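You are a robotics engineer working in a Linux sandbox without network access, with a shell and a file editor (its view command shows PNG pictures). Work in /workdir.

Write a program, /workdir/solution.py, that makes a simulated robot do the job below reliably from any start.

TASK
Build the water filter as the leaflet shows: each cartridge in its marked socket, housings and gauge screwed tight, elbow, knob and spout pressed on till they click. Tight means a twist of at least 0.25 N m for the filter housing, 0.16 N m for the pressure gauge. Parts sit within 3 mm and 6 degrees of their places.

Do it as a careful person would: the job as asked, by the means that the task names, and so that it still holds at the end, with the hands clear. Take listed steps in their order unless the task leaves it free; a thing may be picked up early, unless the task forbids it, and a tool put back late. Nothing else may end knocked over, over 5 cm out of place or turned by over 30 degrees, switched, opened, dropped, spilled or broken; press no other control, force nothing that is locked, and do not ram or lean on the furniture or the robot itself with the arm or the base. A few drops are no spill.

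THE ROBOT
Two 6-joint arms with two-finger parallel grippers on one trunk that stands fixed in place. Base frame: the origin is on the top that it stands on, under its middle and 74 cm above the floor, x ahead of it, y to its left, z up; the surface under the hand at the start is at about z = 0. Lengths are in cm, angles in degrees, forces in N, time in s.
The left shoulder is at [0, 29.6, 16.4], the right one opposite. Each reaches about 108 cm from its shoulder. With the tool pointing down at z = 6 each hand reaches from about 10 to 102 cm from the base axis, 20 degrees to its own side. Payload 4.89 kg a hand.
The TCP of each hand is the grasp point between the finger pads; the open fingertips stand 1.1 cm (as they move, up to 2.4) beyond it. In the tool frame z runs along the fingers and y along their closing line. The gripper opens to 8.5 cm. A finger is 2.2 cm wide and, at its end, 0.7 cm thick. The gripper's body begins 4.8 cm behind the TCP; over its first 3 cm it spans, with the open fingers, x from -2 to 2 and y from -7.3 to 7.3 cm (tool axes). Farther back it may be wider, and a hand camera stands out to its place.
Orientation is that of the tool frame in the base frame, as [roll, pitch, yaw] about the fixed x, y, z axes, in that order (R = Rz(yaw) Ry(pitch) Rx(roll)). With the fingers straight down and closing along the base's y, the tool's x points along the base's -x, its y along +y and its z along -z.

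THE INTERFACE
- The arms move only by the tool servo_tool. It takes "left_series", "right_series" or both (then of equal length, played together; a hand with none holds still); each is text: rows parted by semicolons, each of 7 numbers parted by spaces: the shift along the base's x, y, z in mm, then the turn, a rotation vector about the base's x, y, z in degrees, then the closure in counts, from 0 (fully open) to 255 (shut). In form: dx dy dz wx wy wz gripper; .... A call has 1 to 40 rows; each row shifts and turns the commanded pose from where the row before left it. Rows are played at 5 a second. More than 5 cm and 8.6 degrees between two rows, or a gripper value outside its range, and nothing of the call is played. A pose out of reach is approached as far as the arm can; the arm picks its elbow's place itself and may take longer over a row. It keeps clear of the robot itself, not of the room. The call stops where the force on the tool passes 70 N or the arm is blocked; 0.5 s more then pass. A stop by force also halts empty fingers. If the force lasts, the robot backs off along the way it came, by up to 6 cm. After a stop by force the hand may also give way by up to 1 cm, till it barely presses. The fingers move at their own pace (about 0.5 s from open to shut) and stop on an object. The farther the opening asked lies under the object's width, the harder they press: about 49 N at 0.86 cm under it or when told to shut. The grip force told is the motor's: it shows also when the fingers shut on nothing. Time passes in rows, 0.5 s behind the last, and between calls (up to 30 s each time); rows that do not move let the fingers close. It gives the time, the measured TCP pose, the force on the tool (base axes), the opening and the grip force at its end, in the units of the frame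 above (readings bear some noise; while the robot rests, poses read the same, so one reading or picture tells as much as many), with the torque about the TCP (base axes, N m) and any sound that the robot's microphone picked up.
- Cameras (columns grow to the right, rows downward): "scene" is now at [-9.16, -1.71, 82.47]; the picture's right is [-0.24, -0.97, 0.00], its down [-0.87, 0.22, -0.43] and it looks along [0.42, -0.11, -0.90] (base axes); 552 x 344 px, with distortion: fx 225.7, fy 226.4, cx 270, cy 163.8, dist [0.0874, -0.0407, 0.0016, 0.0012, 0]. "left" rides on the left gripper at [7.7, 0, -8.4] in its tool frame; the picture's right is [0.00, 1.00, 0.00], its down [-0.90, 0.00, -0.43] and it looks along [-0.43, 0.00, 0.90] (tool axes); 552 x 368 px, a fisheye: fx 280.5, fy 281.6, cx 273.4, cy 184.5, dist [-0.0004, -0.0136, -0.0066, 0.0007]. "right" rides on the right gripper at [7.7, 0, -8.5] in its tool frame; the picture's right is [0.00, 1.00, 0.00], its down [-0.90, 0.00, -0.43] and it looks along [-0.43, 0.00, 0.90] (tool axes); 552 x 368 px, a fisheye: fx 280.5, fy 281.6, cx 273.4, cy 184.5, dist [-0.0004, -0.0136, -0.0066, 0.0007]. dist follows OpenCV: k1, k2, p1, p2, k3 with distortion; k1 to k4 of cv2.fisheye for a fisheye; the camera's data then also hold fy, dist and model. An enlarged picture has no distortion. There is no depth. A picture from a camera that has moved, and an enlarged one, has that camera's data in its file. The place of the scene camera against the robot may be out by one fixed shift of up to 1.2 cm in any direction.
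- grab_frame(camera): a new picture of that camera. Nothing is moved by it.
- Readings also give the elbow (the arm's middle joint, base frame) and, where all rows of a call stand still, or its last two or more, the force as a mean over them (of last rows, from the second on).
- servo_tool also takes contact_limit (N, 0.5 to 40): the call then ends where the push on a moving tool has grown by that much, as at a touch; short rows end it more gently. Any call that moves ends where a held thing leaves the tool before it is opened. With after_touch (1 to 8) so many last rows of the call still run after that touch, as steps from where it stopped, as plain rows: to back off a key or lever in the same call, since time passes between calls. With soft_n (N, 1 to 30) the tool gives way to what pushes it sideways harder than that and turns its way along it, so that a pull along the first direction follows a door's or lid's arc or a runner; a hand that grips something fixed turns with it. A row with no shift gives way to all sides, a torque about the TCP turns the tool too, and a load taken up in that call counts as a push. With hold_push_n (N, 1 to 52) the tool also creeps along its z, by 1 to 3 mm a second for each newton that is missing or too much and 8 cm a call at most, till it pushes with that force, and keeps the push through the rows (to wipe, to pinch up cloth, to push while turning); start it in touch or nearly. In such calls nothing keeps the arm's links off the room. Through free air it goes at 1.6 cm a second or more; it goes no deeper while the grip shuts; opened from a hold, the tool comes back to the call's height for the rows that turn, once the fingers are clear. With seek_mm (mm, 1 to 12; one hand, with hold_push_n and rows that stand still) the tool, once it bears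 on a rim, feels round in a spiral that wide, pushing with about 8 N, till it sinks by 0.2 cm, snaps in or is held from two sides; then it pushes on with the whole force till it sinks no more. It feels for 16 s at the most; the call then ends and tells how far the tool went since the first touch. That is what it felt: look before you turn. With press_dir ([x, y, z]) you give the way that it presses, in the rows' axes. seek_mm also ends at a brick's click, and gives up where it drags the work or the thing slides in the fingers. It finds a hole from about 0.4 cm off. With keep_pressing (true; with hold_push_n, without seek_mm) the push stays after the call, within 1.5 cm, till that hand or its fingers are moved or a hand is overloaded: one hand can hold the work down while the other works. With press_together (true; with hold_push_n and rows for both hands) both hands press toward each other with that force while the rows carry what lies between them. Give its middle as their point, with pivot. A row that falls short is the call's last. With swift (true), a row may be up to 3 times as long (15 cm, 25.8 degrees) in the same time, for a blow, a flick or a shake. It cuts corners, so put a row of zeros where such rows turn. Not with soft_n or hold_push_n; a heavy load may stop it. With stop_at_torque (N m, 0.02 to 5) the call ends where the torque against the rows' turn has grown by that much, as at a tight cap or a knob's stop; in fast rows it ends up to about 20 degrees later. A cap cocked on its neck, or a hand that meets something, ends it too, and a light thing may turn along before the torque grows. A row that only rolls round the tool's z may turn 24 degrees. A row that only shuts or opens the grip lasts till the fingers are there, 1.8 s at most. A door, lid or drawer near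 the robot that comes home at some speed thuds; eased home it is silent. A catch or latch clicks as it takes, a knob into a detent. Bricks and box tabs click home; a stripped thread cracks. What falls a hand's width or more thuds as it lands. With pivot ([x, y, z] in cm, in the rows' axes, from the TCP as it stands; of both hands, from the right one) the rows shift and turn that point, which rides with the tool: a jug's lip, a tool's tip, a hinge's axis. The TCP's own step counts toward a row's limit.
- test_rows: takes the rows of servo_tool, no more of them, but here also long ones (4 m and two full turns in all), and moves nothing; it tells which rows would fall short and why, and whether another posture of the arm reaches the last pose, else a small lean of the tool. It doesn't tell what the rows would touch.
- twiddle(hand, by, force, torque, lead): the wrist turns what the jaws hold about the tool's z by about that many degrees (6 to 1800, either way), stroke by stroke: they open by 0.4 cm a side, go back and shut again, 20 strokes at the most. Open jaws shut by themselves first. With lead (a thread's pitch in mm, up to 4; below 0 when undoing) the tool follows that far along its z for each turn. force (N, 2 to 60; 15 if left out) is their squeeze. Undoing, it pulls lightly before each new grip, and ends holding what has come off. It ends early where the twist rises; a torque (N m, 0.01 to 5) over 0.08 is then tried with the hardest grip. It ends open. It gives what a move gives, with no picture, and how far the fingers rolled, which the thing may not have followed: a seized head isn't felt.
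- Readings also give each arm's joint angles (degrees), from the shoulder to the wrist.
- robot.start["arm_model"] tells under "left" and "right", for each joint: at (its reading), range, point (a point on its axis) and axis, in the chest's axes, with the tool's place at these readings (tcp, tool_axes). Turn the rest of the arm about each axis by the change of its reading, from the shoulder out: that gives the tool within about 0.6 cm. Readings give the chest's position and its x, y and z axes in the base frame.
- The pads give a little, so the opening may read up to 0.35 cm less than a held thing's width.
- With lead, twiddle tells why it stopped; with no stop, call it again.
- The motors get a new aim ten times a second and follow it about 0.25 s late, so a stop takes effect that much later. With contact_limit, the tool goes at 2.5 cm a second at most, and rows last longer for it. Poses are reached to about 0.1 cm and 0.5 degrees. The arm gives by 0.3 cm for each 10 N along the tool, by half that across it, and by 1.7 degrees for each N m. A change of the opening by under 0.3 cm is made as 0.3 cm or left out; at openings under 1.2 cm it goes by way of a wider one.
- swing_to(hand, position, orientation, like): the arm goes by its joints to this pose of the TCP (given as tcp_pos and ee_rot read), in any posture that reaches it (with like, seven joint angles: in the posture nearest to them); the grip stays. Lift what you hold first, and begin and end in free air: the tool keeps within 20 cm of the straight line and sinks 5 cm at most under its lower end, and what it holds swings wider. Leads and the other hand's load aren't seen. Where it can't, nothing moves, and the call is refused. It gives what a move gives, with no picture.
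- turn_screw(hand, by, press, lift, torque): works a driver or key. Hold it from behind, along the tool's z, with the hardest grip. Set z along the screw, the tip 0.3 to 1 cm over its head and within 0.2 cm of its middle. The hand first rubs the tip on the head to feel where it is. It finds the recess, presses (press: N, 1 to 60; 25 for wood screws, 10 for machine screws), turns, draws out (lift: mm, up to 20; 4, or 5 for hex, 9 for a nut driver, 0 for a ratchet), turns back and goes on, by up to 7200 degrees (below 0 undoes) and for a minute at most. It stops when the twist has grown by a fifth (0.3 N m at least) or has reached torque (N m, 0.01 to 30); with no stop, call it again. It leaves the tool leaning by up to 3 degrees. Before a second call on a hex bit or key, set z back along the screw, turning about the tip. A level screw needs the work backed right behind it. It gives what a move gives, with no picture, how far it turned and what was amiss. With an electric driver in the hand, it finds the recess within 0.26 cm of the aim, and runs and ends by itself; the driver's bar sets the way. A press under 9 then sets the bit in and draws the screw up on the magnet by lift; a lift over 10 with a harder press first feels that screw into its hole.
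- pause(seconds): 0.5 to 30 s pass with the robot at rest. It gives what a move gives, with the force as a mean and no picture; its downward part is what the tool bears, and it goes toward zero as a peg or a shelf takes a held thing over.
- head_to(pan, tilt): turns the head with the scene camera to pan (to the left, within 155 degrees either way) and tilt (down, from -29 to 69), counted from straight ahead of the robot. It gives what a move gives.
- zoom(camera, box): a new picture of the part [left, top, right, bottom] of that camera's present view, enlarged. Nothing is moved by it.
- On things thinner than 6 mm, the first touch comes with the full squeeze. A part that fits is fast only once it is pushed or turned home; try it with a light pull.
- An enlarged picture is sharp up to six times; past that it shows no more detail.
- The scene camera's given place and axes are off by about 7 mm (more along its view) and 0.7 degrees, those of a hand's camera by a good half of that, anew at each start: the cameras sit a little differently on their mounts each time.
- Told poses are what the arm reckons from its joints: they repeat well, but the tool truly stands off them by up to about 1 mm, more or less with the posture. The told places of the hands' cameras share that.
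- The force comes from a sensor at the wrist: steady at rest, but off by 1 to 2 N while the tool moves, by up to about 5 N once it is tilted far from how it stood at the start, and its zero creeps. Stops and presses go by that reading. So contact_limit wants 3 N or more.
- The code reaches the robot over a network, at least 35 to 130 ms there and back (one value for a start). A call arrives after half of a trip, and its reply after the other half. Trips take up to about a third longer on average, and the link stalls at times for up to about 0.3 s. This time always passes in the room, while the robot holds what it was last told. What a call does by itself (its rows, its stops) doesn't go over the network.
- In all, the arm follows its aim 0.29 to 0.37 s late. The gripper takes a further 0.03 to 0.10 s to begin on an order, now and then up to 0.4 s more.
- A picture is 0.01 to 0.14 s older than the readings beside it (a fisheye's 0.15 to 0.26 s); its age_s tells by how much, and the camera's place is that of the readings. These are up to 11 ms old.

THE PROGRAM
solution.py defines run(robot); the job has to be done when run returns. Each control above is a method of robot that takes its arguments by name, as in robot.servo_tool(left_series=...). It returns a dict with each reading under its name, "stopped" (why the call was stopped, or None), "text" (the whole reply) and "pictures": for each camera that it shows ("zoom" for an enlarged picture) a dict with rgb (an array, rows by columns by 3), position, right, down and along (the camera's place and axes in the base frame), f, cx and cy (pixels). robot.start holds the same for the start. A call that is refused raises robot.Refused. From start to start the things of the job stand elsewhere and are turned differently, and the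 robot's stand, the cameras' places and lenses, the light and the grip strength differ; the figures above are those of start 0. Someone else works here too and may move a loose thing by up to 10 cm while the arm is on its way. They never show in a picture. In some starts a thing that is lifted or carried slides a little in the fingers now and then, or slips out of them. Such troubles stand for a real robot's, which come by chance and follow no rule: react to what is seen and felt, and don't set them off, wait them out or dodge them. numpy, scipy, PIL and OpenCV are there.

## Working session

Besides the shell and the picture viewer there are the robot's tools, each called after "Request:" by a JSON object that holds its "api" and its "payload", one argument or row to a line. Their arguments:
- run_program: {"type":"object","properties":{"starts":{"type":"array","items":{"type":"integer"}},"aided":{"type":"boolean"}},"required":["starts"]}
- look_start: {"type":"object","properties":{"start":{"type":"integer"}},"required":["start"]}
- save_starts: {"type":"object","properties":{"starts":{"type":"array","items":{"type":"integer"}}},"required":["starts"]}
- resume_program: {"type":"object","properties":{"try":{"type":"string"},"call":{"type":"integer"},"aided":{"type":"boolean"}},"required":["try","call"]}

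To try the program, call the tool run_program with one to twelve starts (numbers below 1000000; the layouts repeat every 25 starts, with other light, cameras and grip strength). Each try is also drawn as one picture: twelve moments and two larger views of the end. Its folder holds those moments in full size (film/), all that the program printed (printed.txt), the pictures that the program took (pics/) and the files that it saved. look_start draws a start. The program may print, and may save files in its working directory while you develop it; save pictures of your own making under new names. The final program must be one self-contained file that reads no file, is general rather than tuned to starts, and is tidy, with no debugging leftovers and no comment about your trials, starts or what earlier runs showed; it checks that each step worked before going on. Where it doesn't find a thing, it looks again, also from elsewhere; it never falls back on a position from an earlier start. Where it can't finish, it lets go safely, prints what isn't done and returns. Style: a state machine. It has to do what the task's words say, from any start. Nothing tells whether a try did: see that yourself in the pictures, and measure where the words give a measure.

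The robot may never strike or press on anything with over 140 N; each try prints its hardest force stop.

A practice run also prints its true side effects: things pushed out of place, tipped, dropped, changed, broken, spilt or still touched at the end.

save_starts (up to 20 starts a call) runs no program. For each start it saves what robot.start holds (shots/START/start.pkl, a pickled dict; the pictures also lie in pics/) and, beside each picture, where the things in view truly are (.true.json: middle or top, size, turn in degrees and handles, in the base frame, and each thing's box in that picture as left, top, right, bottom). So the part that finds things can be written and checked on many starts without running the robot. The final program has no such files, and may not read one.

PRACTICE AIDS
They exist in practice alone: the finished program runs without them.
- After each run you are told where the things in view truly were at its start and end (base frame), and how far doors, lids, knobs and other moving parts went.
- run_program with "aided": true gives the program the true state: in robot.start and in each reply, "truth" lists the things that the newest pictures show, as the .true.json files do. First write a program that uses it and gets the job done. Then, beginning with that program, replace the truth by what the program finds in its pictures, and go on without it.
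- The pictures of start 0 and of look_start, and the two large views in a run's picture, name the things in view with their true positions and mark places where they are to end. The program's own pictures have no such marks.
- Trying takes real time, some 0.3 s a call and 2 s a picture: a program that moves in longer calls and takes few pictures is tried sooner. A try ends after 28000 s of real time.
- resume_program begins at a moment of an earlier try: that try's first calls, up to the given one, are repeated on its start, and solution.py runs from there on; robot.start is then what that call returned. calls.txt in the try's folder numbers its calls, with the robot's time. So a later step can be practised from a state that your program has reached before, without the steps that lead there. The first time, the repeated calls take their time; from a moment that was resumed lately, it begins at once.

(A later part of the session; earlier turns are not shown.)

```bash
cd /workdir; cat src/h_eyes.py src/f_match.py
```

```text
# ----------------------------------------------------------------------------
# Looking: where the cameras go, and what is learnt from their views
# ----------------------------------------------------------------------------
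KIT = {"base": 1, "leaflet": 1, "board": 1, "rest": 1, "gasket": 3, "housing": 3, "mineral": 1, "carbon": 1,
       "sediment": 1, "gauge": 1, "knob": 1, "elbow": 1, "spout": 1, "strainer": 1}  # the most striking first
TALL = ("housing", *CARTRIDGES)
FURNITURE = ("base", "leaflet", "board", "rest")
TABLE = np.mgrid[-12:73:0.5, -82:82.5:0.5].reshape(2, -1).T
BACK = TABLE[(TABLE[:, 0] > 50) & (np.abs(TABLE[:, 1]) < 40)]
STATIONS = [(52, 62), (28, 62), (4, 62), (4, 38), (28, 38), (52, 38), (52, 13), (28, 13), (4, 13)]
LOOK_BACK = np.array([0.0, 16.0, 76.0, 34.0, 90.0, 0.0])  # joints at which a hand's camera sees its own arm's foot
UNSEEN_FLOOR = 27.0  # the hands stay this high till the leaflet is found
GLIMPSED, LIKELY, SEEN = 0.3, 0.42, 0.55  # grades of likeness
TWO_ENDED = ("housing", "knob")  # these look much the same end for end, unless seen from two sides
PLAY = {"spout": (3, 1)}  # how far a part is likely to swing and to twist between the pads, where that is little


def around(point, radius):
    return TABLE[np.linalg.norm(TABLE - point[:2], axis=1) < radius]


def all_round(slant):
    return [sight_line(azimuth, slant) for azimuth in range(0, 360, 30)]


class Eyes:
    def __init__(self, rig):
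        self.rig = rig
        self.cameras = {hand: HandCamera(rig, hand) for hand in HANDS}
        self.head = HeadCamera(rig, "scene")
        self.uncalibrated = list(HANDS)
        self.base = None
        self.mounted = []
        self.lost = []  # where things were last known that have gone from there
        self.refuted = []  # where a close look didn't bear out a thing

    # --- taking views ---
    def station(self, point, distance, wanted, hands=HANDS, yaw=None, skip=(), others=None):
        """Takes a free hand to where it sees a point from about a wanted side. Gives its camera, or None."""
        rig, options = self.rig, []
        for hand in (hand for hand in hands if not rig.load[hand]):
            for share in (1, 0.8, 1.25, 0.65):
                found = self.cameras[hand].vantage(point, share * distance, wanted, yaw, skip, others)
                if found:
                    options.append((found[0] + 50 * abs(share - 1) + 12 * hands.index(hand), hand, found[1]))
                    if found[0] < 25:
                        break
            if options and min(option[0] for option in options) < 15:
                break
        for _, hand, joints in sorted(options, key=lambda option: option[0])[:2]:
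            try:
                if others is None:
                    self.clear_sight(OTHER[hand], (rig.arms[hand].tool(joints) @ self.cameras[hand].place)[:3, 3], point)
                rig.travel(hand, joints, polite=others is not None)
                return self.cameras[hand]
            except NoWay:
                continue
        return None

    def clear_sight(self, hand, eye, point):
        """Parks an arm that holds nothing, if it is in the line of sight."""
        rig = self.rig
        for k, joints in enumerate([] if rig.load[hand] else [rig.joints(hand), *rig.parks(hand)]):
            a, b, r = rig.arms[hand].links(joints)
            if (segment_gaps(eye, point, a, b) - r)[3:].min() > 6:
                if k:
                    rig.travel(hand, joints, polite=True)
                break

    def look(self, point, size, distance, wanted, hands=None, yaw=None, skip=()):
        """A list with one view of a point, or with none where no camera gets to see it."""
        hands = hands or (HANDS if point[1] > 0 else HANDS[::-1])
        camera = self.station(point, distance, wanted, hands, yaw, skip)
        return [camera.view(point, size)] if camera else []

    def expect(self, views, without=()):
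        for view in views:
            view.expect([thing for thing in self.rig.things if thing not in without])

    # --- the first looks ---
    def check_shoulder(self, hand):
        """Finds the tall things within the sweep of an arm's shoulder, without turning that."""
        rig, camera = self.rig, self.cameras[hand]
        foot = rig.arms[hand].root * rig.arms[hand].mirror * [1, 1, 0]
        with contextlib.suppress(NoWay):
            rig.travel(hand, LOOK_BACK + rig.joints(hand) * np.eye(6)[0], polite=True)
        self.head.face(foot)
        ahead = yaw_of(rig.tool(hand)[:3, 3] - foot)
        from_the_front = [camera.view(foot + 15 * heading(ahead + side) + 4 * EZ, 40) for side in (-65, 65)]
        for views, doubt in ((from_the_front, 1.0), ([self.head.view(foot * [0.5, 0.8, 0], 56)], 2.5)):
            def confirm(thing):
                thing.doubt = doubt
                score = self.follow(thing, [views[0].closer(thing)], 1.0)
                return score > (SEEN if any(norm(thing.centre - spot) < 4 for spot in self.refuted) else LIKELY - 0.02)

            views[0].camera.learn_table(views)
            for kind in TALL:
                if [thing.kind for thing in self.mounted].count(kind) < KIT[kind]:
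                    self.discover(kind, views, around(foot, 27), 1, 0.25, confirm)

    def overview(self, wanted=-EZ):
        """Views of all the table from high up, and of the leaflet behind it."""
        rig, views = self.rig, []
        for hand, side in (("left", 1), ("right", -1)):
            rig.travel(OTHER[hand], rig.parks(OTHER[hand])[1], polite=True)
            for x, y in STATIONS:
                views += self.look(np.array([x, side * y, 0.0]), 48, 50, wanted, (hand, OTHER[hand]))
            views += self.look(np.array([60, side * 10, 8.0]), 80, 55, sight_line(0, 40), (hand,), yaw=180)
        for camera in self.cameras.values():
            camera.learn_table([view for view in views if view.camera is camera])
        return views

    def discover(self, kind, views, spots, count, least, confirm=None, tumbled=False):
        """Adds up to so many things of a kind that show in the views and are confirmed. Gives them with their likeness."""
        def has_room(thing):
            skin = apply(thing.T, thing.shape.skin)
            return all((other.distance(skin) < -0.3).mean() < 0.1 and (other.kind != kind or norm(other.centre - thing.centre) > 1)
                       for other in things if other is not thing)

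        things, found = self.rig.things, []
        self.expect(views)
        on_base = support(self.rig.standing(), spots) == PLATE  # searched apart, as the base's own fittings look like parts
        candidates = [(score, Thing(kind, T)) for area in (spots[~on_base], spots[on_base & tumbled]) if len(area)
                      for score, T in find(kind, views, area, self.rig.standing(), count, tumbled)]
        candidates.sort(key=lambda candidate: -candidate[0])
        for score, thing in [(score, thing) for score, thing in candidates if score > least and not mistaken(thing, views)]:
            if len(found) < count and has_room(thing):
                things.append(thing)
                if (confirm is None or confirm(thing)) and has_room(thing):
                    found.append((score, thing))
                else:
                    things.remove(thing)
        return found

    def make_sure(self, unsure, tall):
        """Looks closely at unsure finds. Tall things that only showed by the shoulders count where one of their kind is wanting."""
        things, wanting = self.rig.things, [*self.missing(), *[thing.kind for thing in unsure]]
        hidden = [thing for thing in tall if thing.kind in wanting and all(norm(thing.centre - other.centre) > 4 for other in things)]
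        things += hidden
        for thing in unsure:
            if not self.examine(thing):
                self.forget(thing)
        for thing in hidden:
            things.remove(thing)
            if thing.kind in self.missing():
                things.append(thing)

    def calibrate(self, base, overview=()):
        """Calibrates those of the hands' cameras that still need it and get to see the base. Tells whether any is done."""
        self.uncalibrated = [hand for hand in self.uncalibrated if not self.fit_mount(hand, base, overview)]
        return len(self.uncalibrated) < len(HANDS)

    def fit_mount(self, hand, base, overview):
        """Finds how a hand's camera sits on its mount, from views of the base. Tells whether that came off."""
        camera = self.cameras[hand]
        away = -90 if hand == "left" else 90
        views = [view for view in overview if view.camera is camera]
        for azimuth, slant, distance, yaw in ((0, 0, 40, 0), (0, 0, 24, 180), (away, 36, 30, away + 180),
                                              (away + 120, 36, 30, away + 300), (away - 120, 36, 30, away + 60)):
            views += self.look(base.centre, 30, distance, sight_line(azimuth, slant), (hand,), yaw, [base])
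        self.expect(views, [base])
        views = [view for view in views if view.share(base) > 0.4]
        tracked = [(view, *track(base.shape, base.T, [view], [1.2, 1.2, 0.8, 1, 1, 2])) for view in views]
        tracked = [(view, T) for view, score, T in tracked if score > GLIMPSED]
        if len(tracked) < 3:
            return False
        views, starts = map(list, zip(*tracked))
        T = fit(base.shape, base.T, views, [9, 9, 0.02, 0.05, 0.05, 9], 0.2, calibrate=True, starts=starts)
        if sharp_likeness(base.shape, T, views) < GLIMPSED:
            camera.error = np.eye(4)
            return False
        base.T = T
        return True

    # --- loose parts ---
    def follow(self, thing, views, spread=0.6, either_end=False):
        """Sets the pose of a thing at rest by the views, if they show it about where it was. Gives its likeness."""
        def laid(flat, T):
            """Fits a pose of rest, from where the first view would show it in the place of T."""
            ray, drop = apply(T, shape.centre) - views[0].T[:3, 3], apply(flat, shape.centre) - apply(T, shape.centre)
            flat = rests(thing.kind, shifted(flat, drop[2] / ray[2] * ray), others)[0]
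            flat = fit(shape, flat, views, [1, 1, 0.03, 0.5, 0.5, 9], 0.3)
            return sharp_likeness(shape, flat, views), flat

        def settled(T):
            score, T = track(shape, T, views, [spread, spread, lift, tilt, tilt, turn])
            flat_score, flat = max((laid(flat, T) for flat in rests(thing.kind, T, others)), key=lambda found: found[0])
            if apply(T, shape.skin)[:, 2].min() < -0.5:  # sunk into the table
                return flat_score, flat
            return max(score, flat_score), flat if flat_score > (0.92 if astride else 0.75) * score else T

        shape, others = thing.shape, self.rig.standing([thing])
        self.expect(views, [thing])
        astride = np.ptp(support(others, apply(thing.T, shape.skin)[:, :2])) > 0  # over an edge it may rest any way
        turn = np.degrees(spread / shape.reach)
        lift, tilt = (0.5, max(0.4 * turn, 6)) if astride else (0.3, 0.4 * turn)
        score, T = settled(thing.T)
        if either_end and score > GLIMPSED:
            reversed_score, reversed_T = settled(end_for_end(shape, T))
            if reversed_score > 1.04 * score:
                score, T = reversed_score, reversed_T
        if mistaken(Thing(thing.kind, T), views):
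            return 0.0
        if score > LIKELY:
            thing.T = T
        return score

    def find_close_by(self, thing, views):
        """Sets the pose of a thing afresh, if the views show it clearly near its place and lying any way. Gives its likeness."""
        former = thing.T
        for _, T in find(thing.kind, views, around(thing.centre, 3), self.rig.standing([thing]), 1, True)[:2]:
            thing.T = T
            score = self.follow(thing, views, 0.6, thing.kind in TWO_ENDED and len(views) > 1)
            if score > SEEN:
                return score
        thing.T = former
        return 0.0

    def examine(self, thing):
        """Close views of a thing, from more sides where the first leaves doubt, if they bear out that it is there."""
        views, wanted, two_ended = [], all_round(36), thing.kind in TWO_ENDED
        for enough in (SEEN, LIKELY + 0.04, LIKELY):
            views += self.look(thing.centre, 2 * thing.shape.reach + 6, 24, wanted, skip=[thing])
            score = self.follow(thing, views, 0.6 + thing.doubt / 2, two_ended and len(views) > 1) if views else 0.0
            if views and score < SEEN:
                score = max(score, self.find_close_by(thing, views))
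            if score > enough and (len(views) > 1 or not two_ended or enough == LIKELY):
                thing.doubt = 0.0
                return views
            if score < enough - 0.2:
                break
            wanted = [sight for sight in all_round(36) if all(angle_between(sight, view.T[:3, 2]) > 40 for view in views)] or -EZ
        self.refuted.append(thing.centre)
        return []

    # --- things that have gone ---
    def missing(self):
        kinds = [thing.kind for thing in self.rig.things]
        return {kind: count - kinds.count(kind) for kind, count in KIT.items() if kinds.count(kind) < count}

    def forget(self, thing):
        self.lost.append(thing.centre * [1, 1, 0])
        for things in (self.rig.things, self.mounted):
            if thing in things:
                things.remove(thing)

    def take_stock(self, views):
        """Forgets the loose things that should be in plain view but don't show."""
        for thing in self.rig.standing([self.base, *self.mounted]):
            near = showing(views, thing.centre, 0.0)
            self.expect(near, [thing])
            plain = [view for view in near if view.share(thing) > 0.8 and thing.kind != "leaflet" and not thing.doubt]
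            if plain and likeness(thing.shape, thing.T[None], plain, 0.4)[0] < 0.2:
                self.forget(thing)

    def sweeps(self):
        """Ever wider looks for what has gone: the views of each, and the spots to search in them."""
        for point in self.lost:
            yield self.look(point, 40, 40, -EZ), around(point, 20)
        for point in self.lost:
            views = [view for side in (0, 120, 240) for view in self.look(point, 46, 40, sight_line(side, 36))]
            yield views, around(point, 28)
        for wanted in (-EZ, all_round(36)):
            yield self.overview(wanted), TABLE

    # --- parts in a hand ---
    def weigh_up(self, hand, views, spread):
        """Sets how the held part sits in a hand by the views. Gives its likeness."""
        def guesses():
            """Where it may sit, and give or take how much: as it was taken, slid a little, or hanging by one end."""
            yield in_hand, spread, *np.minimum(np.degrees(spread / shape.reach), PLAY.get(thing.kind, (10, 10)))
            yield in_hand, 2.0, *np.minimum(np.degrees(2.0 / shape.reach), (25, 12))
< truncated lines 275-313 >
...       score = sharp_likeness(base.shape, T, views, lenient=True)
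        if score > GLIMPSED:
            self.move_base(T)
            for view in views:
                view.carrier = T @ inv(fit(base.shape, T, [view], [0.15, 0.15, 0.1, 0.3, 0.3, 0.3], 0.25)) @ view.carrier
        return score

    def refind_base(self):
        """Looks for the base where it was and round there, from one side after another. Tells whether it shows."""
        base = self.base
        for wanted in (-EZ, sight_line(0, 36), sight_line(120, 36), sight_line(240, 36)):
            views = self.look(base.centre, 52, 44, wanted, skip=[base, *self.mounted])
            if not views:
                continue
            self.expect(views, [base, *self.mounted])
            former, tried = base.T, []
            for T in [former, *[T for _, T in find("base", views, around(base.centre, 14), [], 1)]]:
                if angle_between(former[:3, 0], T[:3, 0]) < 60:
                    self.move_base(T)
                    self.expect(views, [base])
                    tried.append(track(base.shape, T, views, [0.9, 0.9, 0, 0, 0, 2.7]))
            score, T = max(tried, key=lambda found: found[0])
            self.move_base(T if score > LIKELY else former)
            if score > LIKELY:
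                return True
        return False


# ----------------------------------------------------------------------------
# Finding: shapes are matched to the edges and colours of views, then fitted to the edges
# ----------------------------------------------------------------------------
# Poses are in the base frame or, where a holder is named, in that hand's tool frame.
def to_camera(view, holder):
    return inv(view.T) @ view.tools[holder] if holder else inv(view.T)


def mean_of(values, counted):
    return (values * counted).sum(1) / (counted.sum(1) + 1e-6)


def likeness(shape, poses, views, tolerance, holder=None, whole=False, stride=1, lenient=False):
    """How well the shape, at each of the poses, explains the views: 0 to 1. With whole, glimpses count for little."""
    total, weight = np.zeros((2, len(poses)))
    spreads = LENIENT_SPREADS if holder or lenient else SPREADS
    for view in views:
        C = to_camera(view, holder)
        centres = apply(C, poses[:, :3, :3] @ shape.centre + poses[:, :3, 3])
        size = np.array(view.rgb.shape[1::-1]) / 2
        reach = 0.5 * shape.reach * view.f / np.maximum(centres[:, 2:], 1)
        inside = np.flatnonzero((np.abs(view.pixels(centres) - size) < size + reach).all(1) & (centres[:, 2] > 4))
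        local = (C @ poses[inside]).astype(np.float32)
        directions = (-(centres[inside, None].astype(np.float32) @ local[:, :3, :3])[:, 0] @ DIRECTIONS.T).argmax(1)
        for direction in np.unique(directions):
            chosen = directions == direction
            R, shift = local[chosen, :3, :3].transpose(0, 2, 1), local[chosen, None, :3, 3]
            points, tangents, spots, materials = (part[::stride] for part in shape.probes(direction))
            points, tangents = points @ R + shift, tangents @ R
            row, column, seen = view.shows(points)
            along = tangents[..., :2] * points[..., 2:] - points[..., :2] * tangents[..., 2:]
            bins = np.rint(np.arctan2(along[..., 1], along[..., 0]) * 8 / np.pi).astype(int) % 8
            off = view.edge_distance[bins, row, column] / (1.5 + tolerance * view.f / np.maximum(points[..., 2], 1))
            edges, share = mean_of(np.maximum(1 - off * off, 0), seen), seen.mean(1) ** (3 if whole else 1)
            row, column, seen = view.shows(spots @ R + shift)
            odd = (view.colours[row >> 1, column >> 1] - view.camera.table - LOOKS[materials]) / spreads[materials]
            colours = mean_of(1 / (1 + ((odd * odd).sum(-1) / 8) ** 2), seen)
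            total[inside[chosen]] += share * edges * colours
            weight[inside[chosen]] += share
    return total / (weight + min(0.2, 2 / shape.reach))


def jiggled(shape, poses, spread, count, random):
    """Each pose, and copies of it that are shifted and turned about the shape's centre at random."""
    six = random.normal(size=(len(poses), count, 6)) * spread
    six[:, 0] = 0
    R = Rotation.from_rotvec(six[..., 3:].reshape(-1, 3), degrees=True).as_matrix().reshape(-1, count, 3, 3)
    new = np.repeat(poses[:, None], count, 1)
    centres = new[..., :3, :3] @ shape.centre + new[..., :3, 3] + six[..., :3]
    new[..., :3, :3] = R @ new[..., :3, :3]
    new[..., :3, 3] = centres - new[..., :3, :3] @ shape.centre
    return new


def distinct(shape, poses, scores, apart, count):
    """The best poses that lie so far apart or face another way."""
    order = np.argsort(-scores)[:60 * count]
    marks = np.hstack([poses[order, :3, :3] @ shape.centre + poses[order, :3, 3],
                       poses[order, :3, 2] * apart, poses[order, :3, 0] * apart * (not shape.round)])
    kept, left = [], np.ones(len(order), bool)
    while left.any() and len(kept) < count:
        kept.append(order[left.argmax()])
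        left &= np.linalg.norm(marks - marks[left.argmax()], axis=1) > apart
    return poses[kept]


def search(shape, poses, views, tolerance, spread, count, holder=None, whole=False):
    """Homes in from guesses that are good to a tolerance. Gives the best poses that differ."""
    random = np.random.default_rng(0)
    poses = distinct(shape, poses, likeness(shape, poses, views, tolerance, holder, whole), 1.5 * tolerance, 8 * count)
    for level, keep in ((0.7, 6), (0.5, 4), (0.35, 3), (0.25, 2), (0.15, 1.5), (0.1, 1)):
        tries = jiggled(shape, poses, level * np.asarray(spread), 50, random)
        scores = likeness(shape, tries.reshape(-1, 4, 4), views, level * tolerance, holder, whole).reshape(len(poses), -1)
        poses = distinct(shape, tries[np.arange(len(poses)), scores.argmax(1)], scores.max(1), tolerance, int(keep * count))
    return poses


def edge_points(shape, T, view, radius, holder):
    """Outline points of the shape, and for each the plane through the eye in which the picture has its edge."""
    C = to_camera(view, holder) @ T
    points, tangents, weights = shape.edges(inv(C)[:3, 3], 160 + 24 * shape.reach)
    seen = view.shows(apply(C, points))[2]
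    points, tangents, weights, whole = points[seen], tangents[seen], weights[seen], weights.sum()
    if len(points) < 8:
        return points[:0], points[:0], weights[:0]
    u = view.pixels(apply(C, points))
    along = unit(view.pixels(apply(C, points + 0.01 * tangents)) - u)
    normal = along[:, ::-1] * [1, -1]
    reach = 2 + radius * view.f / apply(C, shape.centre)[2]
    steps = np.arange(-int(reach) - 1.5, int(reach) + 1.6, 0.5)
    profile = 0
    for aside in (-2, 0, 2):
        grid = (u[:, None] + steps[:, None] * normal[:, None] + aside * along[:, None]).astype(np.float32)
        profile += cv2.remap(view.logs(), grid, None, cv2.INTER_LINEAR, borderMode=cv2.BORDER_REPLICATE) / 3
    slope = np.linalg.norm(profile[:, 2:] - profile[:, :-2], axis=2)
    before, peak, after, steps = slope[:, :-2], slope[:, 1:-1], slope[:, 2:], steps[2:-2]
    merit = np.sqrt(peak.clip(0, 0.15)) * np.exp(-(steps / reach) ** 2) * ((peak >= before) & (peak > after) & (peak > 0.015))
    best = np.arange(len(u)), merit.argmax(1)
    offset = steps[best[1]] + 0.25 * ((before - after) / np.minimum(before - 2 * peak + after, -1e-6))[best].clip(-1, 1)
    found = u + offset[:, None] * normal
    planes = unit(np.column_stack([normal * view.f, ((view.middle - found) * normal).sum(1)]))
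    return points, planes, weights / whole * (merit[best] > 0) * (peak[best] / 0.06).clip(0, 1)


def fit(shape, T, views, slack, radius=0.3, holder=None, calibrate=False, starts=None):
    """Fits the pose to the edges in the views. The slack tells how far (cm, degrees) it may be off in each way.

    With calibrate, the error of the views' camera is fitted too; starts are each view's own first poses."""
    first, camera = T, views[0].camera
    slack = np.concatenate([slack, [0.5] * 6 if calibrate else [1e-6] * 6])
    while radius > 0.04:
        found = [edge_points(shape, own, view, radius, holder) for view, own in zip(views, starts or [T] * len(views))]
        for scale in (9.0, 9.0, 3.0, 1.0, 1.0) if starts else (2.0, 1.0, 1.0):
            centre = apply(T, shape.centre)
            away = np.concatenate([centre - apply(first, shape.centre), difference(first, T)[1],
                                   *difference(np.eye(4), camera.error if calibrate else np.eye(4))])
            stiffness, pull = np.diag(slack ** -2.0), -away / slack ** 2
            for view, (points, planes, weights) in zip(views, found):
                C, world = to_camera(view, holder), apply(T, points)
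                local = apply(C, world)
                miss, push = (local * planes).sum(1), planes @ C[:3, :3]
                mount = camera.error @ view.told
                back, lever = -planes @ mount[:3, :3].T, apply(mount, local) - camera.error[:3, 3]
                J = np.hstack([push, np.radians(np.cross(world - centre, push)), back, np.radians(np.cross(lever, back))])
                noise = 0.02 + 0.3 * local[:, 2] / view.f
                weights = 20 * weights / noise ** 2 / (1 + (miss / (scale * (noise + radius / 4))) ** 2)
                stiffness, pull = stiffness + J.T @ (J * weights[:, None]), pull - J.T @ (weights * miss)
            step = np.linalg.solve(stiffness, pull)
            T = shifted(turned(T, step[3:6], centre), step[:3])
            if calibrate:
                camera.error = shifted(turned(camera.error, step[9:]), step[6:9])
        radius, starts = radius * 0.62, None
    return pose(T[:3, 3], rot_between(first[:3, 2], T[:3, 2]) @ first[:3, :3]) if shape.round else T


def support(things, spots):
    """The height of what lies under spots [n, 2]: the table, or the flat of one of the things."""
    height = np.zeros(len(spots))
    for thing in things:
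        local = apply(inv(thing.T), np.column_stack([spots, 0 * height]))
        if thing.kind in FLATS:
            inside = (np.abs(local[:, :2]) < thing.shape.boxes[0][1][:2]).all(1)
            height[inside] = FLATS[thing.kind]
    return height


def on_origin(shape, R):
    """The pose, turned by R, in which a shape touches the table with its centre over the origin."""
    return pose(-np.append((R @ shape.centre)[:2], (shape.skin @ R[2]).min()), R)


def end_for_end(shape, T):
    return T @ turned(np.eye(4), 180 * EX, shape.centre)


def rests(kind, T, things):
    """The poses near T in which a thing rests squarely on what is under it, the nearest first."""
    shape, R = SHAPES[kind], T[:3, :3]
    ups = [unit(R[2] * [1, 1, 0]) * norm(rest[2, :2]) + rest[2, 2] * EZ if shape.round else rest[2] for rest in RESTS[kind]]
    ups.sort(key=lambda up: -R[2] @ up)
    centre = apply(T, shape.centre)
    poses = [turned(T, rotvec(rot_between(R @ up, EZ)), centre) for up in ups if up is ups[0] or R[2] @ up > 0.5]
    return [shifted(T, (support(things, centre[None, :2])[0] - apply(T, shape.skin)[:, 2].min()) * EZ) for T in poses]


def find(kind, views, spots, things, count=1, tumbled=False):
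    """The likeliest poses of a thing that rests at one of the spots, with their likeness, best first."""
    shape = SHAPES[kind]
    tolerance = min(0.45 + 0.09 * shape.reach, 1.8)
    grid = tolerance * 1.1
    spots = np.unique(np.round(spots / grid), axis=0) * grid
    places = np.column_stack([spots, support(things, spots)])
    for thing in things:
        near = np.flatnonzero(np.linalg.norm(places - thing.centre, axis=1) < thing.shape.reach + 1)
        places = np.delete(places, near[thing.distance(places[near] + 0.2 * EZ) <= 0], 0)
    if not len(places) or not views:
        return []
    rests = []
    for R in RESTS[kind][:None if tumbled else USUAL_RESTS.get(kind, 1)]:
        steps = 1 if shape.round and abs(R[2, 2]) > 0.99 else int(4 * shape.reach / tolerance) + 4
        rests += [on_origin(shape, rot([0, 0, yaw]) @ R) for yaw in FACING.get(kind, np.arange(steps) * 360 / steps)]
    poses, rough, total = np.zeros((0, 4, 4)), np.zeros(0), len(rests) * len(places)
    for batch in np.array_split(np.array(rests), min(total // 30000 + 1, len(rests))):
        batch = moved(batch[:, None], places).reshape(-1, 4, 4)
        rough = np.append(rough, likeness(shape, batch, views, tolerance, whole=True, stride=4))
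        best = np.argsort(-rough)[:2000 + total // 50]
        poses, rough = np.vstack([poses, batch])[best], rough[best]
    turn = np.degrees(tolerance / shape.reach)
    loose = 0.0 if kind in FLATS or kind in FACING else 3.0 if tumbled else 1.0
    spread = [tolerance, tolerance, 0.5 * loose ** 0.5, 0.25 * turn * loose, 0.25 * turn * loose, turn]
    poses = search(shape, poses, views, tolerance, spread, count + 3, whole=True)
    slack = [1, 1, 0.02 + 0.3 * loose, 0.1 + 3 * loose, 0.1 + 3 * loose, 5]
    poses = np.array([fit(shape, T, showing(views, apply(T, shape.centre), shape.reach), slack, 0.15) for T in poses])
    scores = likeness(shape, poses, views, 0.06 + 0.01 * shape.reach, whole=True)
    return [(scores[k], poses[k]) for k in np.argsort(-scores)]


def showing(views, point, reach):
    """The views whose pictures take in some of what lies within reach of a point."""
    def margin(view):
        local = apply(inv(view.T), point)
        size = np.array(view.rgb.shape[1::-1]) / 2
        return (size - np.abs(view.pixels(local) - size)).min() * max(local[2], 0.5) / view.f

    return [view for view in views if margin(view) > -reach / 2] or views[:1]


def sharp_likeness(shape, T, views, holder=None, lenient=False):
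    return likeness(shape, T[None], views, 0.06 + 0.01 * shape.reach, holder, lenient=lenient)[0]


def mistaken(thing, views):
    """Whether a cartridge looks more like one of the other two."""
    return thing.kind in CARTRIDGES and thing.kind != max(CARTRIDGES, key=lambda kind: sharp_likeness(SHAPES[kind], thing.T, views))


def track(shape, T, views, spread, holder=None):
    """The likeness and the pose of a thing that is expected at T, give or take a spread (cm, degrees)."""
    def oddness(other):
        off = np.concatenate([apply(other, shape.centre) - apply(T, shape.centre), difference(T, other)[1]])
        return ((off / (spread + 0.05)) ** 2).sum()

    spread = np.asarray(spread, float)
    guesses = jiggled(shape, T[None], spread, 400, np.random.default_rng(0))[0]
    starts = [T, *search(shape, guesses, views, max(0.6 * spread[:3].max(), 0.25), 0.6 * spread, 2, holder)]
    if holder and not shape.round:
        starts += [T @ twist([0, 0, 0, 0, 0, share * spread[5]]) for share in (-1, -0.5, 0.5, 1)]
    fits = [fit(shape, T, views, spread + 0.01, 0.15, holder, starts=[start] * len(views)) for start in starts]
    best = max(fits, key=lambda T: sharp_likeness(shape, T, views, holder, True) - (0.04 if holder else 0.01) * oddness(T))
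    return sharp_likeness(shape, best, views, holder), best
```

```bash
cd /workdir; cat src/b_z_parts.py; cat dev/off.py dev/w.py dev/mk.sh dev/ed.py; sed -n 1,90p src/g_grips.py
```

```text
# ----------------------------------------------------------------------------
# The kit: every part has its origin at its foot, z along its axis, x to its side arm
# ----------------------------------------------------------------------------
PLATE = 3.0
COLLARS = [(-8.4, 2.8), (0.0, 2.8), (8.4, 2.8)]
PORT_IN, PORT_BAR, PORT_TAP, PORT_OUT = (-10.8, -4.4), (-4.2, -4.4), (4.2, -4.4), (10.8, -4.4)


def turned_part(profile, material):
    return Shape().lathe([0, 0, 0], EZ, profile, material)


def base_shape():
    shape = Shape().box([0, 0, 1.45], [13.47, 6.97, 1.45], "white")
    shape.mark([-2.87, -1.0, PLATE], 0.53, "black").mark([5.55, -1.0, PLATE], 0.53, "green")
    for collar in COLLARS:
        shape.lathe([*collar, 0], EZ, [(2.34, PLATE), (2.34, 4.38), (2.26, 4.5), (2.05, 4.5), (2.05, 3.0),
                                       (0.5, 3.0), (0.5, 4.1), (0.4, 4.2), (0, 4.2)], "grey")
    shape.lathe([*PORT_IN, 0], EZ, [(1.1, PLATE), (1.1, 4.5), (0.82, 4.5), (0.66, 4.3, "hole"), (0.66, 3), (0, 3)], "grey")
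    shape.lathe([*PORT_BAR, 0], EZ, [(0.5, 3.5), (0.5, 4.55), (0.4, 4.65), (0, 4.65)], "brass")
    shape.lathe([*PORT_TAP, 0], EZ, [(1.3, PLATE), (1.3, 3.7), (1.1, 3.9), (0.4, 3.9, "brass"), (0.4, 5), (0, 5)], "chrome")
    return shape.lathe([*PORT_OUT, 0], EZ, [(1.2, PLATE), (1.2, 3.7), (1, 3.9), (0.5, 3.9), (0.5, 5.3), (0, 5.3)], "chrome")


def cartridge_shape(body, caps):
    return turned_part([(0, 2, "hole"), (0.62, 2), (0.62, 0.15, caps), (0.78, 0), (1.8, 0), (1.8, 0.7), (1.75, 0.7, body),
                        (1.75, 9.3, caps), (1.8, 9.3), (1.8, 9.87), (1.67, 10), (0.78, 10), (0.62, 9.85, "hole"), (0.62, 8), (0, 8)], caps)


def elbow_shape():
    shape = turned_part([(0, 1.2), (0.62, 1.2), (0.62, 0), (1.0, 0), (1.0, 0.22, "blue"), (1.0, 0.38, "white"),
                         (1.0, 2.7), (0.7, 3.0), (0, 3.0)], "white")
    return shape.lathe([0, 0, 2.1], EX, [(0.75, 0.6), (0.75, 2.3), (0.52, 2.3, "blue"), (0.52, 2.62), (0, 2.62)], "white")


def spout_shape():
    shape = turned_part([(0, 0), (0.9, 0), (0.9, 3.1), (0.43, 3.5)], "chrome")
    bend = [(2.25 - 2.25 * np.cos(a), 0, 7.2 + 2.25 * np.sin(a)) for a in np.radians(np.arange(0, 181, 22.5))]
    shape.tube([(0, 0, 3.5), *bend, (4.5, 0, 6.1)], 0.43, "chrome")
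    return shape.lathe([4.5, 0, 0], EZ, [(0, 5.6), (0.5, 5.6), (0.5, 6.1), (0.43, 6.1)], "chrome")


def rest_shape():
    shape = Shape().box([0, 0, 0.25], [12.0, 3.4, 0.25], "wood")
    return shape.box([0, 1.35, 1.0], [12.0, 0.5, 0.5], "wood").box([0, -1.35, 1.0], [12.0, 0.5, 0.5], "wood")


def board_shape():
    shape = Shape().box([0, 0, 0.5], [14.0, 3.2, 0.5], "wood")
    for x, radius in ((-5.5, 0.5), (0, 0.4), (5.5, 0.35), (11, 0.45)):
        shape.lathe([x, 0, 1], EZ, [(radius, 0), (radius, 1.3), (0, 1.3)], "wood")
    return shape.lathe([-11, 0, 1], EZ, [(1.1, 0), (1.1, 1.3), (0.7, 1.3, "hole"), (0.7, 0), (0, 0)], "wood")


def leaflet_shape():
    return Shape().box([0, 0, 0.15], [21, 9.6, 0.15], "white").box([0, -2.1, 13.4], [21, 0.1, 15], "paper", -30)


def stand_shape():
    """The foot of the robot's camera pole."""
    shape = Shape().box([-2.2, 0, 10.2], [9.8, 2.8, 1.4], "black")
    return shape.lathe([0, 0, 0], EZ, [(5.3, 0), (5.3, 5), (4.6, 5), (4.6, 7), (3, 7), (3, 10)], "black")


SHAPES = {kind: shape.finish() for kind, shape in {
    "base": base_shape(),
    "gasket": turned_part([(2.45, 0), (2.95, 0), (2.95, 0.5), (2.45, 0.5), (2.45, 0)], "red"),
    "sediment": cartridge_shape("white", "white"),
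    "carbon": cartridge_shape("black", "slate"),
    "mineral": cartridge_shape("green", "white"),
    "housing": turned_part([(0, 9.9), (2.45, 9.9), (2.45, 8.2, "clear"), (2.45, 1.4, "blue"), (2.45, 0), (2.95, 0),
                            (2.95, 1.4), (2.75, 1.4, "clear"), (2.75, 8.2, "blue"), (2.87, 8.2), (2.87, 10.05),
                            (2.42, 10.55), (0, 10.7)], "blue"),
    "strainer": turned_part([(0, 0), (0.5, 0), (0.6, 0.1), (0.6, 0.3, "grey"), (0.6, 2.3, "white"), (0.6, 2.5), (0.5, 2.6),
                             (0, 2.6)], "white"),
    "elbow": elbow_shape(),
    "gauge": turned_part([(0, 0), (0.88, 0), (0.88, 0.92, "chrome"), (1.65, 0.92), (1.9, 1.2), (1.9, 2.8), (1.72, 3.0, "white"),
                          (0, 3.0)], "brass"),
    "knob": turned_part([(0, 0), (1.18, 0), (1.18, 1.5), (1.4, 1.5), (1.4, 2.5), (1.1, 2.8), (0, 2.8)], "blue"),
    "spout": spout_shape(),
    "rest": rest_shape(),
    "board": board_shape(),
    "leaflet": leaflet_shape(),
    "stand": stand_shape(),
}.items()}


class Thing:
    """Something on the table or in a hand, at pose T."""

    def __init__(self, kind, T):
        self.kind, self.T, self.shape = kind, T, SHAPES[kind]
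        self.doubt = 0.0  # how far from there it may be

    @property
    def centre(self):
        return apply(self.T, self.shape.centre)

    def distance(self, points):
        return self.shape.distance(apply(inv(self.T), points))


TOPS = {"gasket": (0, 0.5), "sediment": (0, 10), "carbon": (0, 10), "mineral": (0, 10), "housing": (0, 10.7),
        "strainer": (0, 2.6), "elbow": (0, 3.0), "gauge": (0, 3.0), "knob": (0, 2.8), "spout": (2.25, 9.88)}  # x and z
CARTRIDGES = ("sediment", "carbon", "mineral")
FLATS = {"base": PLATE, "board": 1.0, "rest": 1.5}  # things that others may rest on, and how high
UPRIGHT, LYING, UPTURNED = np.eye(3), rot([90, 0, 0]), rot([180, 0, 0])
RESTS = {kind: [UPRIGHT, LYING, UPTURNED] for kind in SHAPES}  # the ways a thing can rest, the usual ones first
RESTS.update(gasket=[UPRIGHT], elbow=[rot([-90, 0, 0]) @ rot([0, 0, 6.5]), LYING @ rot([0, 0, -6.5]), UPRIGHT, UPTURNED],
             gauge=[UPRIGHT, rot([50, 0, 0]), LYING, UPTURNED], knob=[UPRIGHT, rot([82, 0, 0]), LYING, UPTURNED],
             spout=[rot([94.3, 0, 0]) @ rot([0, 0, -3]), rot([-94.3, 0, 0]) @ rot([0, 0, 3])])
USUAL_RESTS = {"housing": 2}
FACING = {"leaflet": range(-120, -59, 4)}  # the leaflet stands behind the work and faces the robot
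import sys,glob
for f in ['/workdir/src/head.py']+sorted(glob.glob('/workdir/src/[a-i]_*.py'))+['/workdir/dev/w.py']: exec(compile(open(f).read(),f,'exec'))
LOG=sys.stdout
class Fake:
    n=0; Refused=KeyError
    def __init__(s): s.start=pickle.load(open('/workdir/shots/13/start.pkl','rb'))
def snapshot(*a): pass
def J(folder,call,name): return restore(folder,call,name,Fake())
src=open('/workdir/dev/load.py').read(); exec(src[src.index('def mont'):src.index('def table_colour')])


# ---- development wrapper: logs, state snapshots, resume ----
import pickle,time,traceback,os,sys,io
RESUME=None
NAMES={'base':'filter base','gasket':'rubber gasket','sediment':'sediment cartridge','carbon':'carbon cartridge','mineral':'mineral cartridge','housing':'filter housing','strainer':'mesh strainer','elbow':'inlet elbow','gauge':'pressure gauge','knob':'tap knob','spout':'swan-neck spout','leaflet':'water filter leaflet','rest':'gasket rest','board':'fittings board'}
np.set_printoptions(suppress=True,precision=2,linewidth=200)
class Counted:
    def __init__(s,robot,n=0): s._r=robot; s.n=n; s.start=robot.start; s.Refused=robot.Refused; s.pics=0
    def __getattr__(s,k):
        if k.startswith('_'): raise AttributeError(k)
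        f=getattr(s._r,k)
        def g(**a):
            s.n+=1; r=f(**a); s.last=r
            if k=='servo_tool': trace(s,a,r)
            return r
        return g
LOG=None
def log(*a): print(*a,file=LOG,flush=True)
def trace(s,a,r):
    h='left' if 'left_series' in a else 'right'; o={k:v for k,v in a.items() if 'series' not in k and k!='press_dir'}
    ex=[x.replace(' the force on the tool changed by as much as was asked; the commanded pose now lies on the row\'s line, as far along as',' touch')[:170] for x in r['text'].split('\n') if not x.startswith(('time:','left_','right_','chest','head pan','left joints','right joints'))]
    log('      #%d %s n%d'%(s.n,h[0],a[h+'_series'].count(';')+1),*['%s=%s'%(k[:6],v) for k,v in o.items()],r[h+'_tcp_pos'],r[h+'_ee_rot'],'F',r[h+'_force'],'T',r[h+'_ft_torque'],'g',r[h+'_finger_gap'],r[h+'_grasp_force'],ex or '')
def err(rig,th):
    c=[t for t in rig.readings.get('truth') or [] if t['name']==NAMES[th.kind]]
    if not c: return ''
    t=min(c,key=lambda t:norm(t['centre']-th.centre)); return 'err %s'%(th.centre-t['centre'])
def spy(cls,name,show):
    f=getattr(cls,name)
    def g(s,*a,**k):
        pre=show(s,a,None,None); r=f(s,*a,**k); log('   ',name,'#%d'%s.rig.robot.n,show(s,a,r,pre)); return r
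    setattr(cls,name,g)
def dd(A,B): a,b=difference(A,B); return '%s %s'%(a,b.round(1))
spy(Eyes,'follow',lambda s,a,r,p: a[0].T.copy() if p is None else '%s %.2f views %d at %s moved %s %s'%(a[0].kind,r,len(a[1]),a[0].centre,dd(p,a[0].T),err(s.rig,a[0])))
spy(Eyes,'weigh_up',lambda s,a,r,p: s.rig.load[a[0]][1].copy() if p is None else '%.2f views %d in-hand change %s foot %s %s'%(r,len(a[1]),dd(p,s.rig.load[a[0]][1]),s.rig.load[a[0]][0].T[:3,3],err(s.rig,s.rig.load[a[0]][0])))
spy(Eyes,'anchor',lambda s,a,r,p: s.base.T.copy() if p is None else '%.2f moved %s nudges %s %s'%(r,dd(p,s.base.T),[str(apply(v.carrier@inv(v.tools[v.camera.name]),s.rig.tool(a[0][0].camera.name)[:3,3]*[1,1,0]+4*EZ)-s.rig.tool(a[0][0].camera.name)[:3,3]*[1,1,0]-4*EZ) for v in a[0]],err(s.rig,s.base)))
spy(Eyes,'fit_mount',lambda s,a,r,p: 1 if p is None else '%s %.2f error %s base %s'%(a[0],r,dd(np.eye(4),s.cameras[a[0]].error),a[1].centre))
spy(Eyes,'seating',lambda s,a,r,p: 1 if p is None else '%s %.2f views %d off %s %s'%(a[0].kind,r[0],len(a[1]),r[1],err(s.rig,a[0])))
spy(Job,'lift_off',lambda s,a,r,p: 1 if p is None else 'high %.2f'%r)
spy(Eyes,'forget',lambda s,a,r,p: 1 if p is None else '%s %s %s'%(a[0].kind,a[0].centre,err(s.rig,a[0])))
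spy(Planner,'pick',lambda s,a,r,p: 1 if p is None else r and '%s %s lean %.0f on %s'%(r[0],r[1].way,(25*r[1].cost)**.5,r[3]))
spy(Planner,'meeting',lambda s,a,r,p: 1 if p is None else r and 'lean %.0f at %s'%((25*r[0].cost)**.5,r[1][:3,3]))
spy(Job,'push',lambda s,a,r,p: 1 if p is None else '%s N foot %.2f (entered %.2f home %.2f) click %s'%(a[0],s.part.T[2,3],s.step.entered,s.step.home,s.rig.clicked))
spy(Job,'tighten',lambda s,a,r,p: 1 if p is None else str(r))
_find=find
def find(kind,*a,**k):
    t=time.process_time(); r=_find(kind,*a,**k); log('    find',kind,['%.2f %s'%(s,apply(T,SHAPES[kind].centre).round(1)) for s,T in r[:5 if KIT[kind]>1 else 3]],'%.0fs'%(time.process_time()-t)); return r
class Pick(pickle.Pickler):
    def persistent_id(s,o):
        if isinstance(o,Counted): return 'robot'
        if isinstance(o,Shape): return ('shape',[k for k,v in SHAPES.items() if v is o][0])
        if isinstance(o,Step): return ('step',STEPS.index(o))
        if isinstance(o,type) and o.__name__ in globals() and globals()[o.__name__] is o: return ('class',o.__name__)
        if isinstance(o,View):
            if not hasattr(o,'file'):
                o.file=os.path.abspath('view_%d_%d.pkl'%(o.call,id(o)%1000))
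                pickle.dump({k:(cv2.imencode('.png',v)[1] if k=='rgb' else v) for k,v in o.__dict__.items() if k not in('camera','colours','edge_distance','range')},open(o.file,'wb'))
            return ('view',os.path.basename(o.file),o.camera)
class Unpick(pickle.Unpickler):
    def persistent_load(s,p):
        if p=='robot': return s.robot
        if p[0]=='view':
            v=View.__new__(View); v.__dict__.update(pickle.load(open([d+'/'+p[1] for d in s.dirs if os.path.exists(d+'/'+p[1])][0],'rb'))); v.rgb=cv2.imdecode(v.rgb,-1); v.camera=p[2]; del v.file; return v
        return {'shape':SHAPES,'step':STEPS,'class':globals()}[p[0]][p[1]]
RECENT=[]
_vinit=View.__init__
def vinit(s,picture,camera): _vinit(s,picture,camera); s.call=camera.rig.robot.n; s.truth=camera.rig.readings.get('truth'); RECENT.append(s)
View.__init__=vinit
def snapshot(job,name):
    keep=job.rig.readings; job.rig.readings={k:v for k,v in keep.items() if k!='pictures'}; job.recent=list(RECENT); RECENT.clear()
    lenses={c:c.lens for c in (*job.eyes.cameras.values(),job.eyes.head)}
    for c,l in lenses.items(): c.lens=dict(l,rgb=np.zeros(l['rgb'].shape[:2]+(0,)))
    Pick(open('state_%d_%s.pkl'%(job.rig.robot.n,name),'wb')).dump(job); job.rig.readings=keep
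def restore(folder,call,name,robot):
    import glob
    d=(glob.glob('/workdir/runs/%s'%folder) or glob.glob('/workdir/runs/%s*'%folder))[0]; u=Unpick(open(glob.glob('%s/state_%d_%s.pkl'%(d,call,name))[0],'rb')); u.robot=robot; u.dirs=[d]; return u.load()
STATES=[k for k in 'check_shoulders survey next_step locate pick pass_over set_aside carry aim insert strip_down press screw inspect tick_off recover search finish give_up make_room draw_clear refind_base take_stock'.split() if hasattr(Job,k)]
def logged(name):
    f=getattr(Job,name)
    def g(s):
        snapshot(s,name); log('%s #%d t%.0f cpu%.0f %s'%(name.upper(),s.rig.robot.n,s.rig.readings['time'],time.process_time(),s.steps[0].kind if s.steps else ''))
        try: return f(s)
        except BaseException as e:
            log('  !!',repr(e),[(x.name,x.lineno) for x in traceback.extract_tb(e.__traceback__) if x.name!='g']); print('  in',name,'#%d'%s.rig.robot.n)
            try: snapshot(s,'failed')
            except Exception: pass
            raise
    g.__name__=name; setattr(Job,name,g)
for k in STATES: logged(k)
def run(robot):
    global LOG
    LOG=open('log.txt','w')
    if RESUME:
        job=restore(*RESUME[:3],Counted(robot,RESUME[1])); first=getattr(job,RESUME[2]); job.check_shoulders=first; Job.__getstate__=lambda s:{k:v for k,v in s.__dict__.items() if k!='check_shoulders'}
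    else: job=Job(Counted(robot))
    for o,k,v in ((job,'fast',False),(job.eyes,'lost',[]),(job.eyes,'refuted',[]),(job.eyes,'uncalibrated',[] if job.eyes.base else list(HANDS)),(job,'shifted',[]),(job.planner,'tried',collections.Counter()),(job.rig,'came_by',{h:[] for h in HANDS}),(job.rig,'bumped',False),*[(t,'doubt',0.0) for t in job.rig.things]): o.__dict__.setdefault(k,v)
    job.rig.__dict__.setdefault('clicked',False); job.rig.__dict__.setdefault('aims',{h:job.rig.tool(h) for h in HANDS})
    if job.eyes.base:
        for th in job.rig.things: u,_,vt=np.linalg.svd(th.T[:3,:3]); th.T=pose(th.T[:3,3],u@vt)
    if 'before' in globals(): before(job)
    job.run(); import resource; print('end #%d t%.0f cpu%.0f left %d mem %d'%(job.rig.robot.n,job.rig.readings['time'],time.process_time(),len(job.steps),resource.getrusage(0).ru_maxrss/1e3))
#!/bin/bash
# mk.sh [folder call state] [extra.py]
cd /workdir; dev/build.sh solution.py dev/w.py
if [ -n "$3" ]; then echo "RESUME=('$1',$2,'$3')" >> solution.py; shift 3; fi
[ -n "$1" ] && cat "$1" >> solution.py
python3 -m py_compile solution.py && echo built
def sub(p,a,b):
    s=open(p).read(); assert s.count(a)==1,(p,a,s.count(a)); open(p,'w').write(s.replace(a,b))
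def span(p,a,b,new):
    s=open(p).read(); i=s.index(a); j=s.index(b,i) if b else len(s); open(p,'w').write(s[:i]+new+s[j:])
A,B,P,C,M,V,F,G,H,J=['/workdir/src/'+x for x in 'a_geometry.py b_shapes.py b_z_parts.py c_arms.py d_motion.py e_views.py f_match.py g_grips.py h_eyes.py i_job.py'.split()]
W='/workdir/dev/w.py'


# ----------------------------------------------------------------------------
# The steps of the leaflet, the ways to hold each part, and the choice among them
# ----------------------------------------------------------------------------
class Step:
    """A part, its place on the base, the heights of its foot there and how it is made fast.

    From the rim on it may meet the base; below entered it is in its seat; at home it is all the way down."""

    def __init__(self, kind, spot, rim, entered, home, fastening, yaw=0.0, tight=None):
        self.kind, self.spot, self.rim, self.entered, self.home = kind, spot, rim, entered, home
        self.fastening, self.yaw, self.tight = fastening, yaw, tight

    def seat(self, base, height):
        return base.T @ twist([*self.spot, height, 0, 0, self.yaw])

    def top(self, base):
        """The part's highest point when it is home."""
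        x, z = TOPS[self.kind]
        return apply(self.seat(base, self.home), [x, 0, z])


STEPS = [
    *[Step("gasket", collar, 4.5, 4.7, 3.0, "strip down") for collar in COLLARS],
    *[Step(kind, collar, 4.5, 4.15, 3.0, "press") for kind, collar in zip(CARTRIDGES, COLLARS)],
    *[Step("housing", collar, 4.5, 4.42, 3.47, "screw", tight=0.25) for collar in COLLARS],
    Step("strainer", PORT_IN, 4.5, 4.2, 3.0, "press"),
    Step("elbow", PORT_IN, 5.6, 5.5, 4.5, "click", yaw=180.0),
    Step("gauge", PORT_BAR, 4.65, 4.45, 3.6, "screw", tight=0.16),
    Step("knob", PORT_TAP, 5.0, 4.95, 3.8, "click"),
    Step("spout", PORT_OUT, 5.3, 5.2, 3.9, "click"),
]

# For each way of coming at a part: its width there, the height of the hold on it, and how far the fingertips pass that.
HOLDS = {
    "gasket": {"top": (0.67, 0.25, 0.2)},
    **{kind: {"top": (3.6, 9.0, 1.5), "side": (3.5, 4.5, 1.2)} for kind in CARTRIDGES},
    "housing": {"top": (5.74, 9.2, 0.9), "side": (5.75, 4.5, 1.3), "foot": (5.9, 0.7, 1.3)},
    "strainer": {"top": (1.2, 2.2, 0.5), "side": (1.2, 0.0, 0.3), "ends": (2.6, 1.3, 0.3)},
    "elbow": {"top": (2.0, 2.1, 0.6), "side": (2.0, -0.1, 0.45), "foot": (2.0, 0.5, 0.5), "ends": (3.0, 1.5, 0.45),
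              "arm": (1.5, 2.1, 0.4), "span": (3.62, 2.1, 0.3)},
    "gauge": {"top": (3.8, 2.0, 0.7), "side": (3.8, 1.3, 1.2), "foot": (3.8, 1.6, 0.6)},
    "knob": {"top": (2.8, 2.0, 0.8), "side": (2.8, 1.4, 0.8), "foot": (2.8, 1.7, 0.5)},
    "spout": {"top": (0.86, 6.4, 0.85), "side": (1.8, 1.2, 0.5), "neck": (0.86, 5.4, 0.3)},
}
OFF_AXIS = {("gasket", "top"): (0, 2.6), ("elbow", "top"): (0.4, 0), ("elbow", "arm"): (2.2, 0), ("elbow", "span"): (0.81, 0)}
WAYS = {"top": [(-EZ, EY)], "foot": [(EZ, EX)],  # the fingers' direction and their closing line
        **dict.fromkeys(("side", "neck", "span"), [(EY, EX), (-EY, EX)]),
        **dict.fromkeys(("ends", "arm"), [(EY, EZ), (-EY, EZ)])}
LEANS = (0, 12, -12, 22, -22, 32, -32, 45, -45)  # about the closing line
SKEWS = (0, 25, -25)  # about the upright; the shutting fingers turn a lying part square to themselves
HANDOVER_COST, ASIDE_COST = 40.0, 400.0
TIP_SLACK = 0.2  # so much short of a hold the fingertips may come down on the table
STANDOFF = 8.0  # how far back each hand stands before and after a handover


class Grip:
    """A way to hold a part: T is the tool's pose in the part's frame."""

    def __init__(self, T, width, way, lean, skew):
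        pinch = width < 0.7  # the limp gasket is pinched by its wall
        self.T, self.width, self.way, self.skew = T, width, way, skew
        self.cost = lean * lean / 25 + 100 * (pinch and lean != 0) + 60 * (way in ("neck", "span")) + 8 * abs(skew)
        self.opening = 1.6 if pinch else width + 1.6 + abs(skew) / 20
        self.squeeze = width - 0.32 if pinch else max(width - 1.0, 0.0)

    def points(self, gap):
        """The hand's balls in the part's frame, here and on its straight way in."""
        balls = hand_balls(round(gap, 1))
        spots = [apply(self.T, balls[:, :3] - back * EZ) for back in (0, 1, 2, 4)]
        return np.vstack(spots), np.tile(balls[:, 3], len(spots))


@functools.lru_cache(maxsize=None)
def grips(kind):
    """The ways to hold a kind of part in which the hand doesn't run into it, the plainest first."""
    found = []
    for way, (width, height, depth) in HOLDS[kind].items():
        point = np.array([*OFF_AXIS.get((kind, way), (0, 0)), height])
        skews = (0,) if SHAPES[kind].round or way in ("top", "foot") else SKEWS
        for (fingers, closing), sign, lean, skew in itertools.product(WAYS[way], (1, -1), LEANS, skews):
            closing = rot(skew * fingers) @ closing
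            R = rot(lean * closing)
            z, tip = R @ fingers, point + depth * R @ fingers
            corner = kind == "gasket" and lean != 0  # only the pads' lower corners get down to it
            if corner:
                tip = point + depth * fingers + 0.22 / np.tan(np.radians(lean)) * EX - 1.1 * np.sign(lean) * R[:, 0]
            grip = Grip(frame(tip - fingertip(width) * z, z, sign * closing), 0.5 if corner else width, way, lean, skew)
            spots, radii = grip.points(grip.opening)
```

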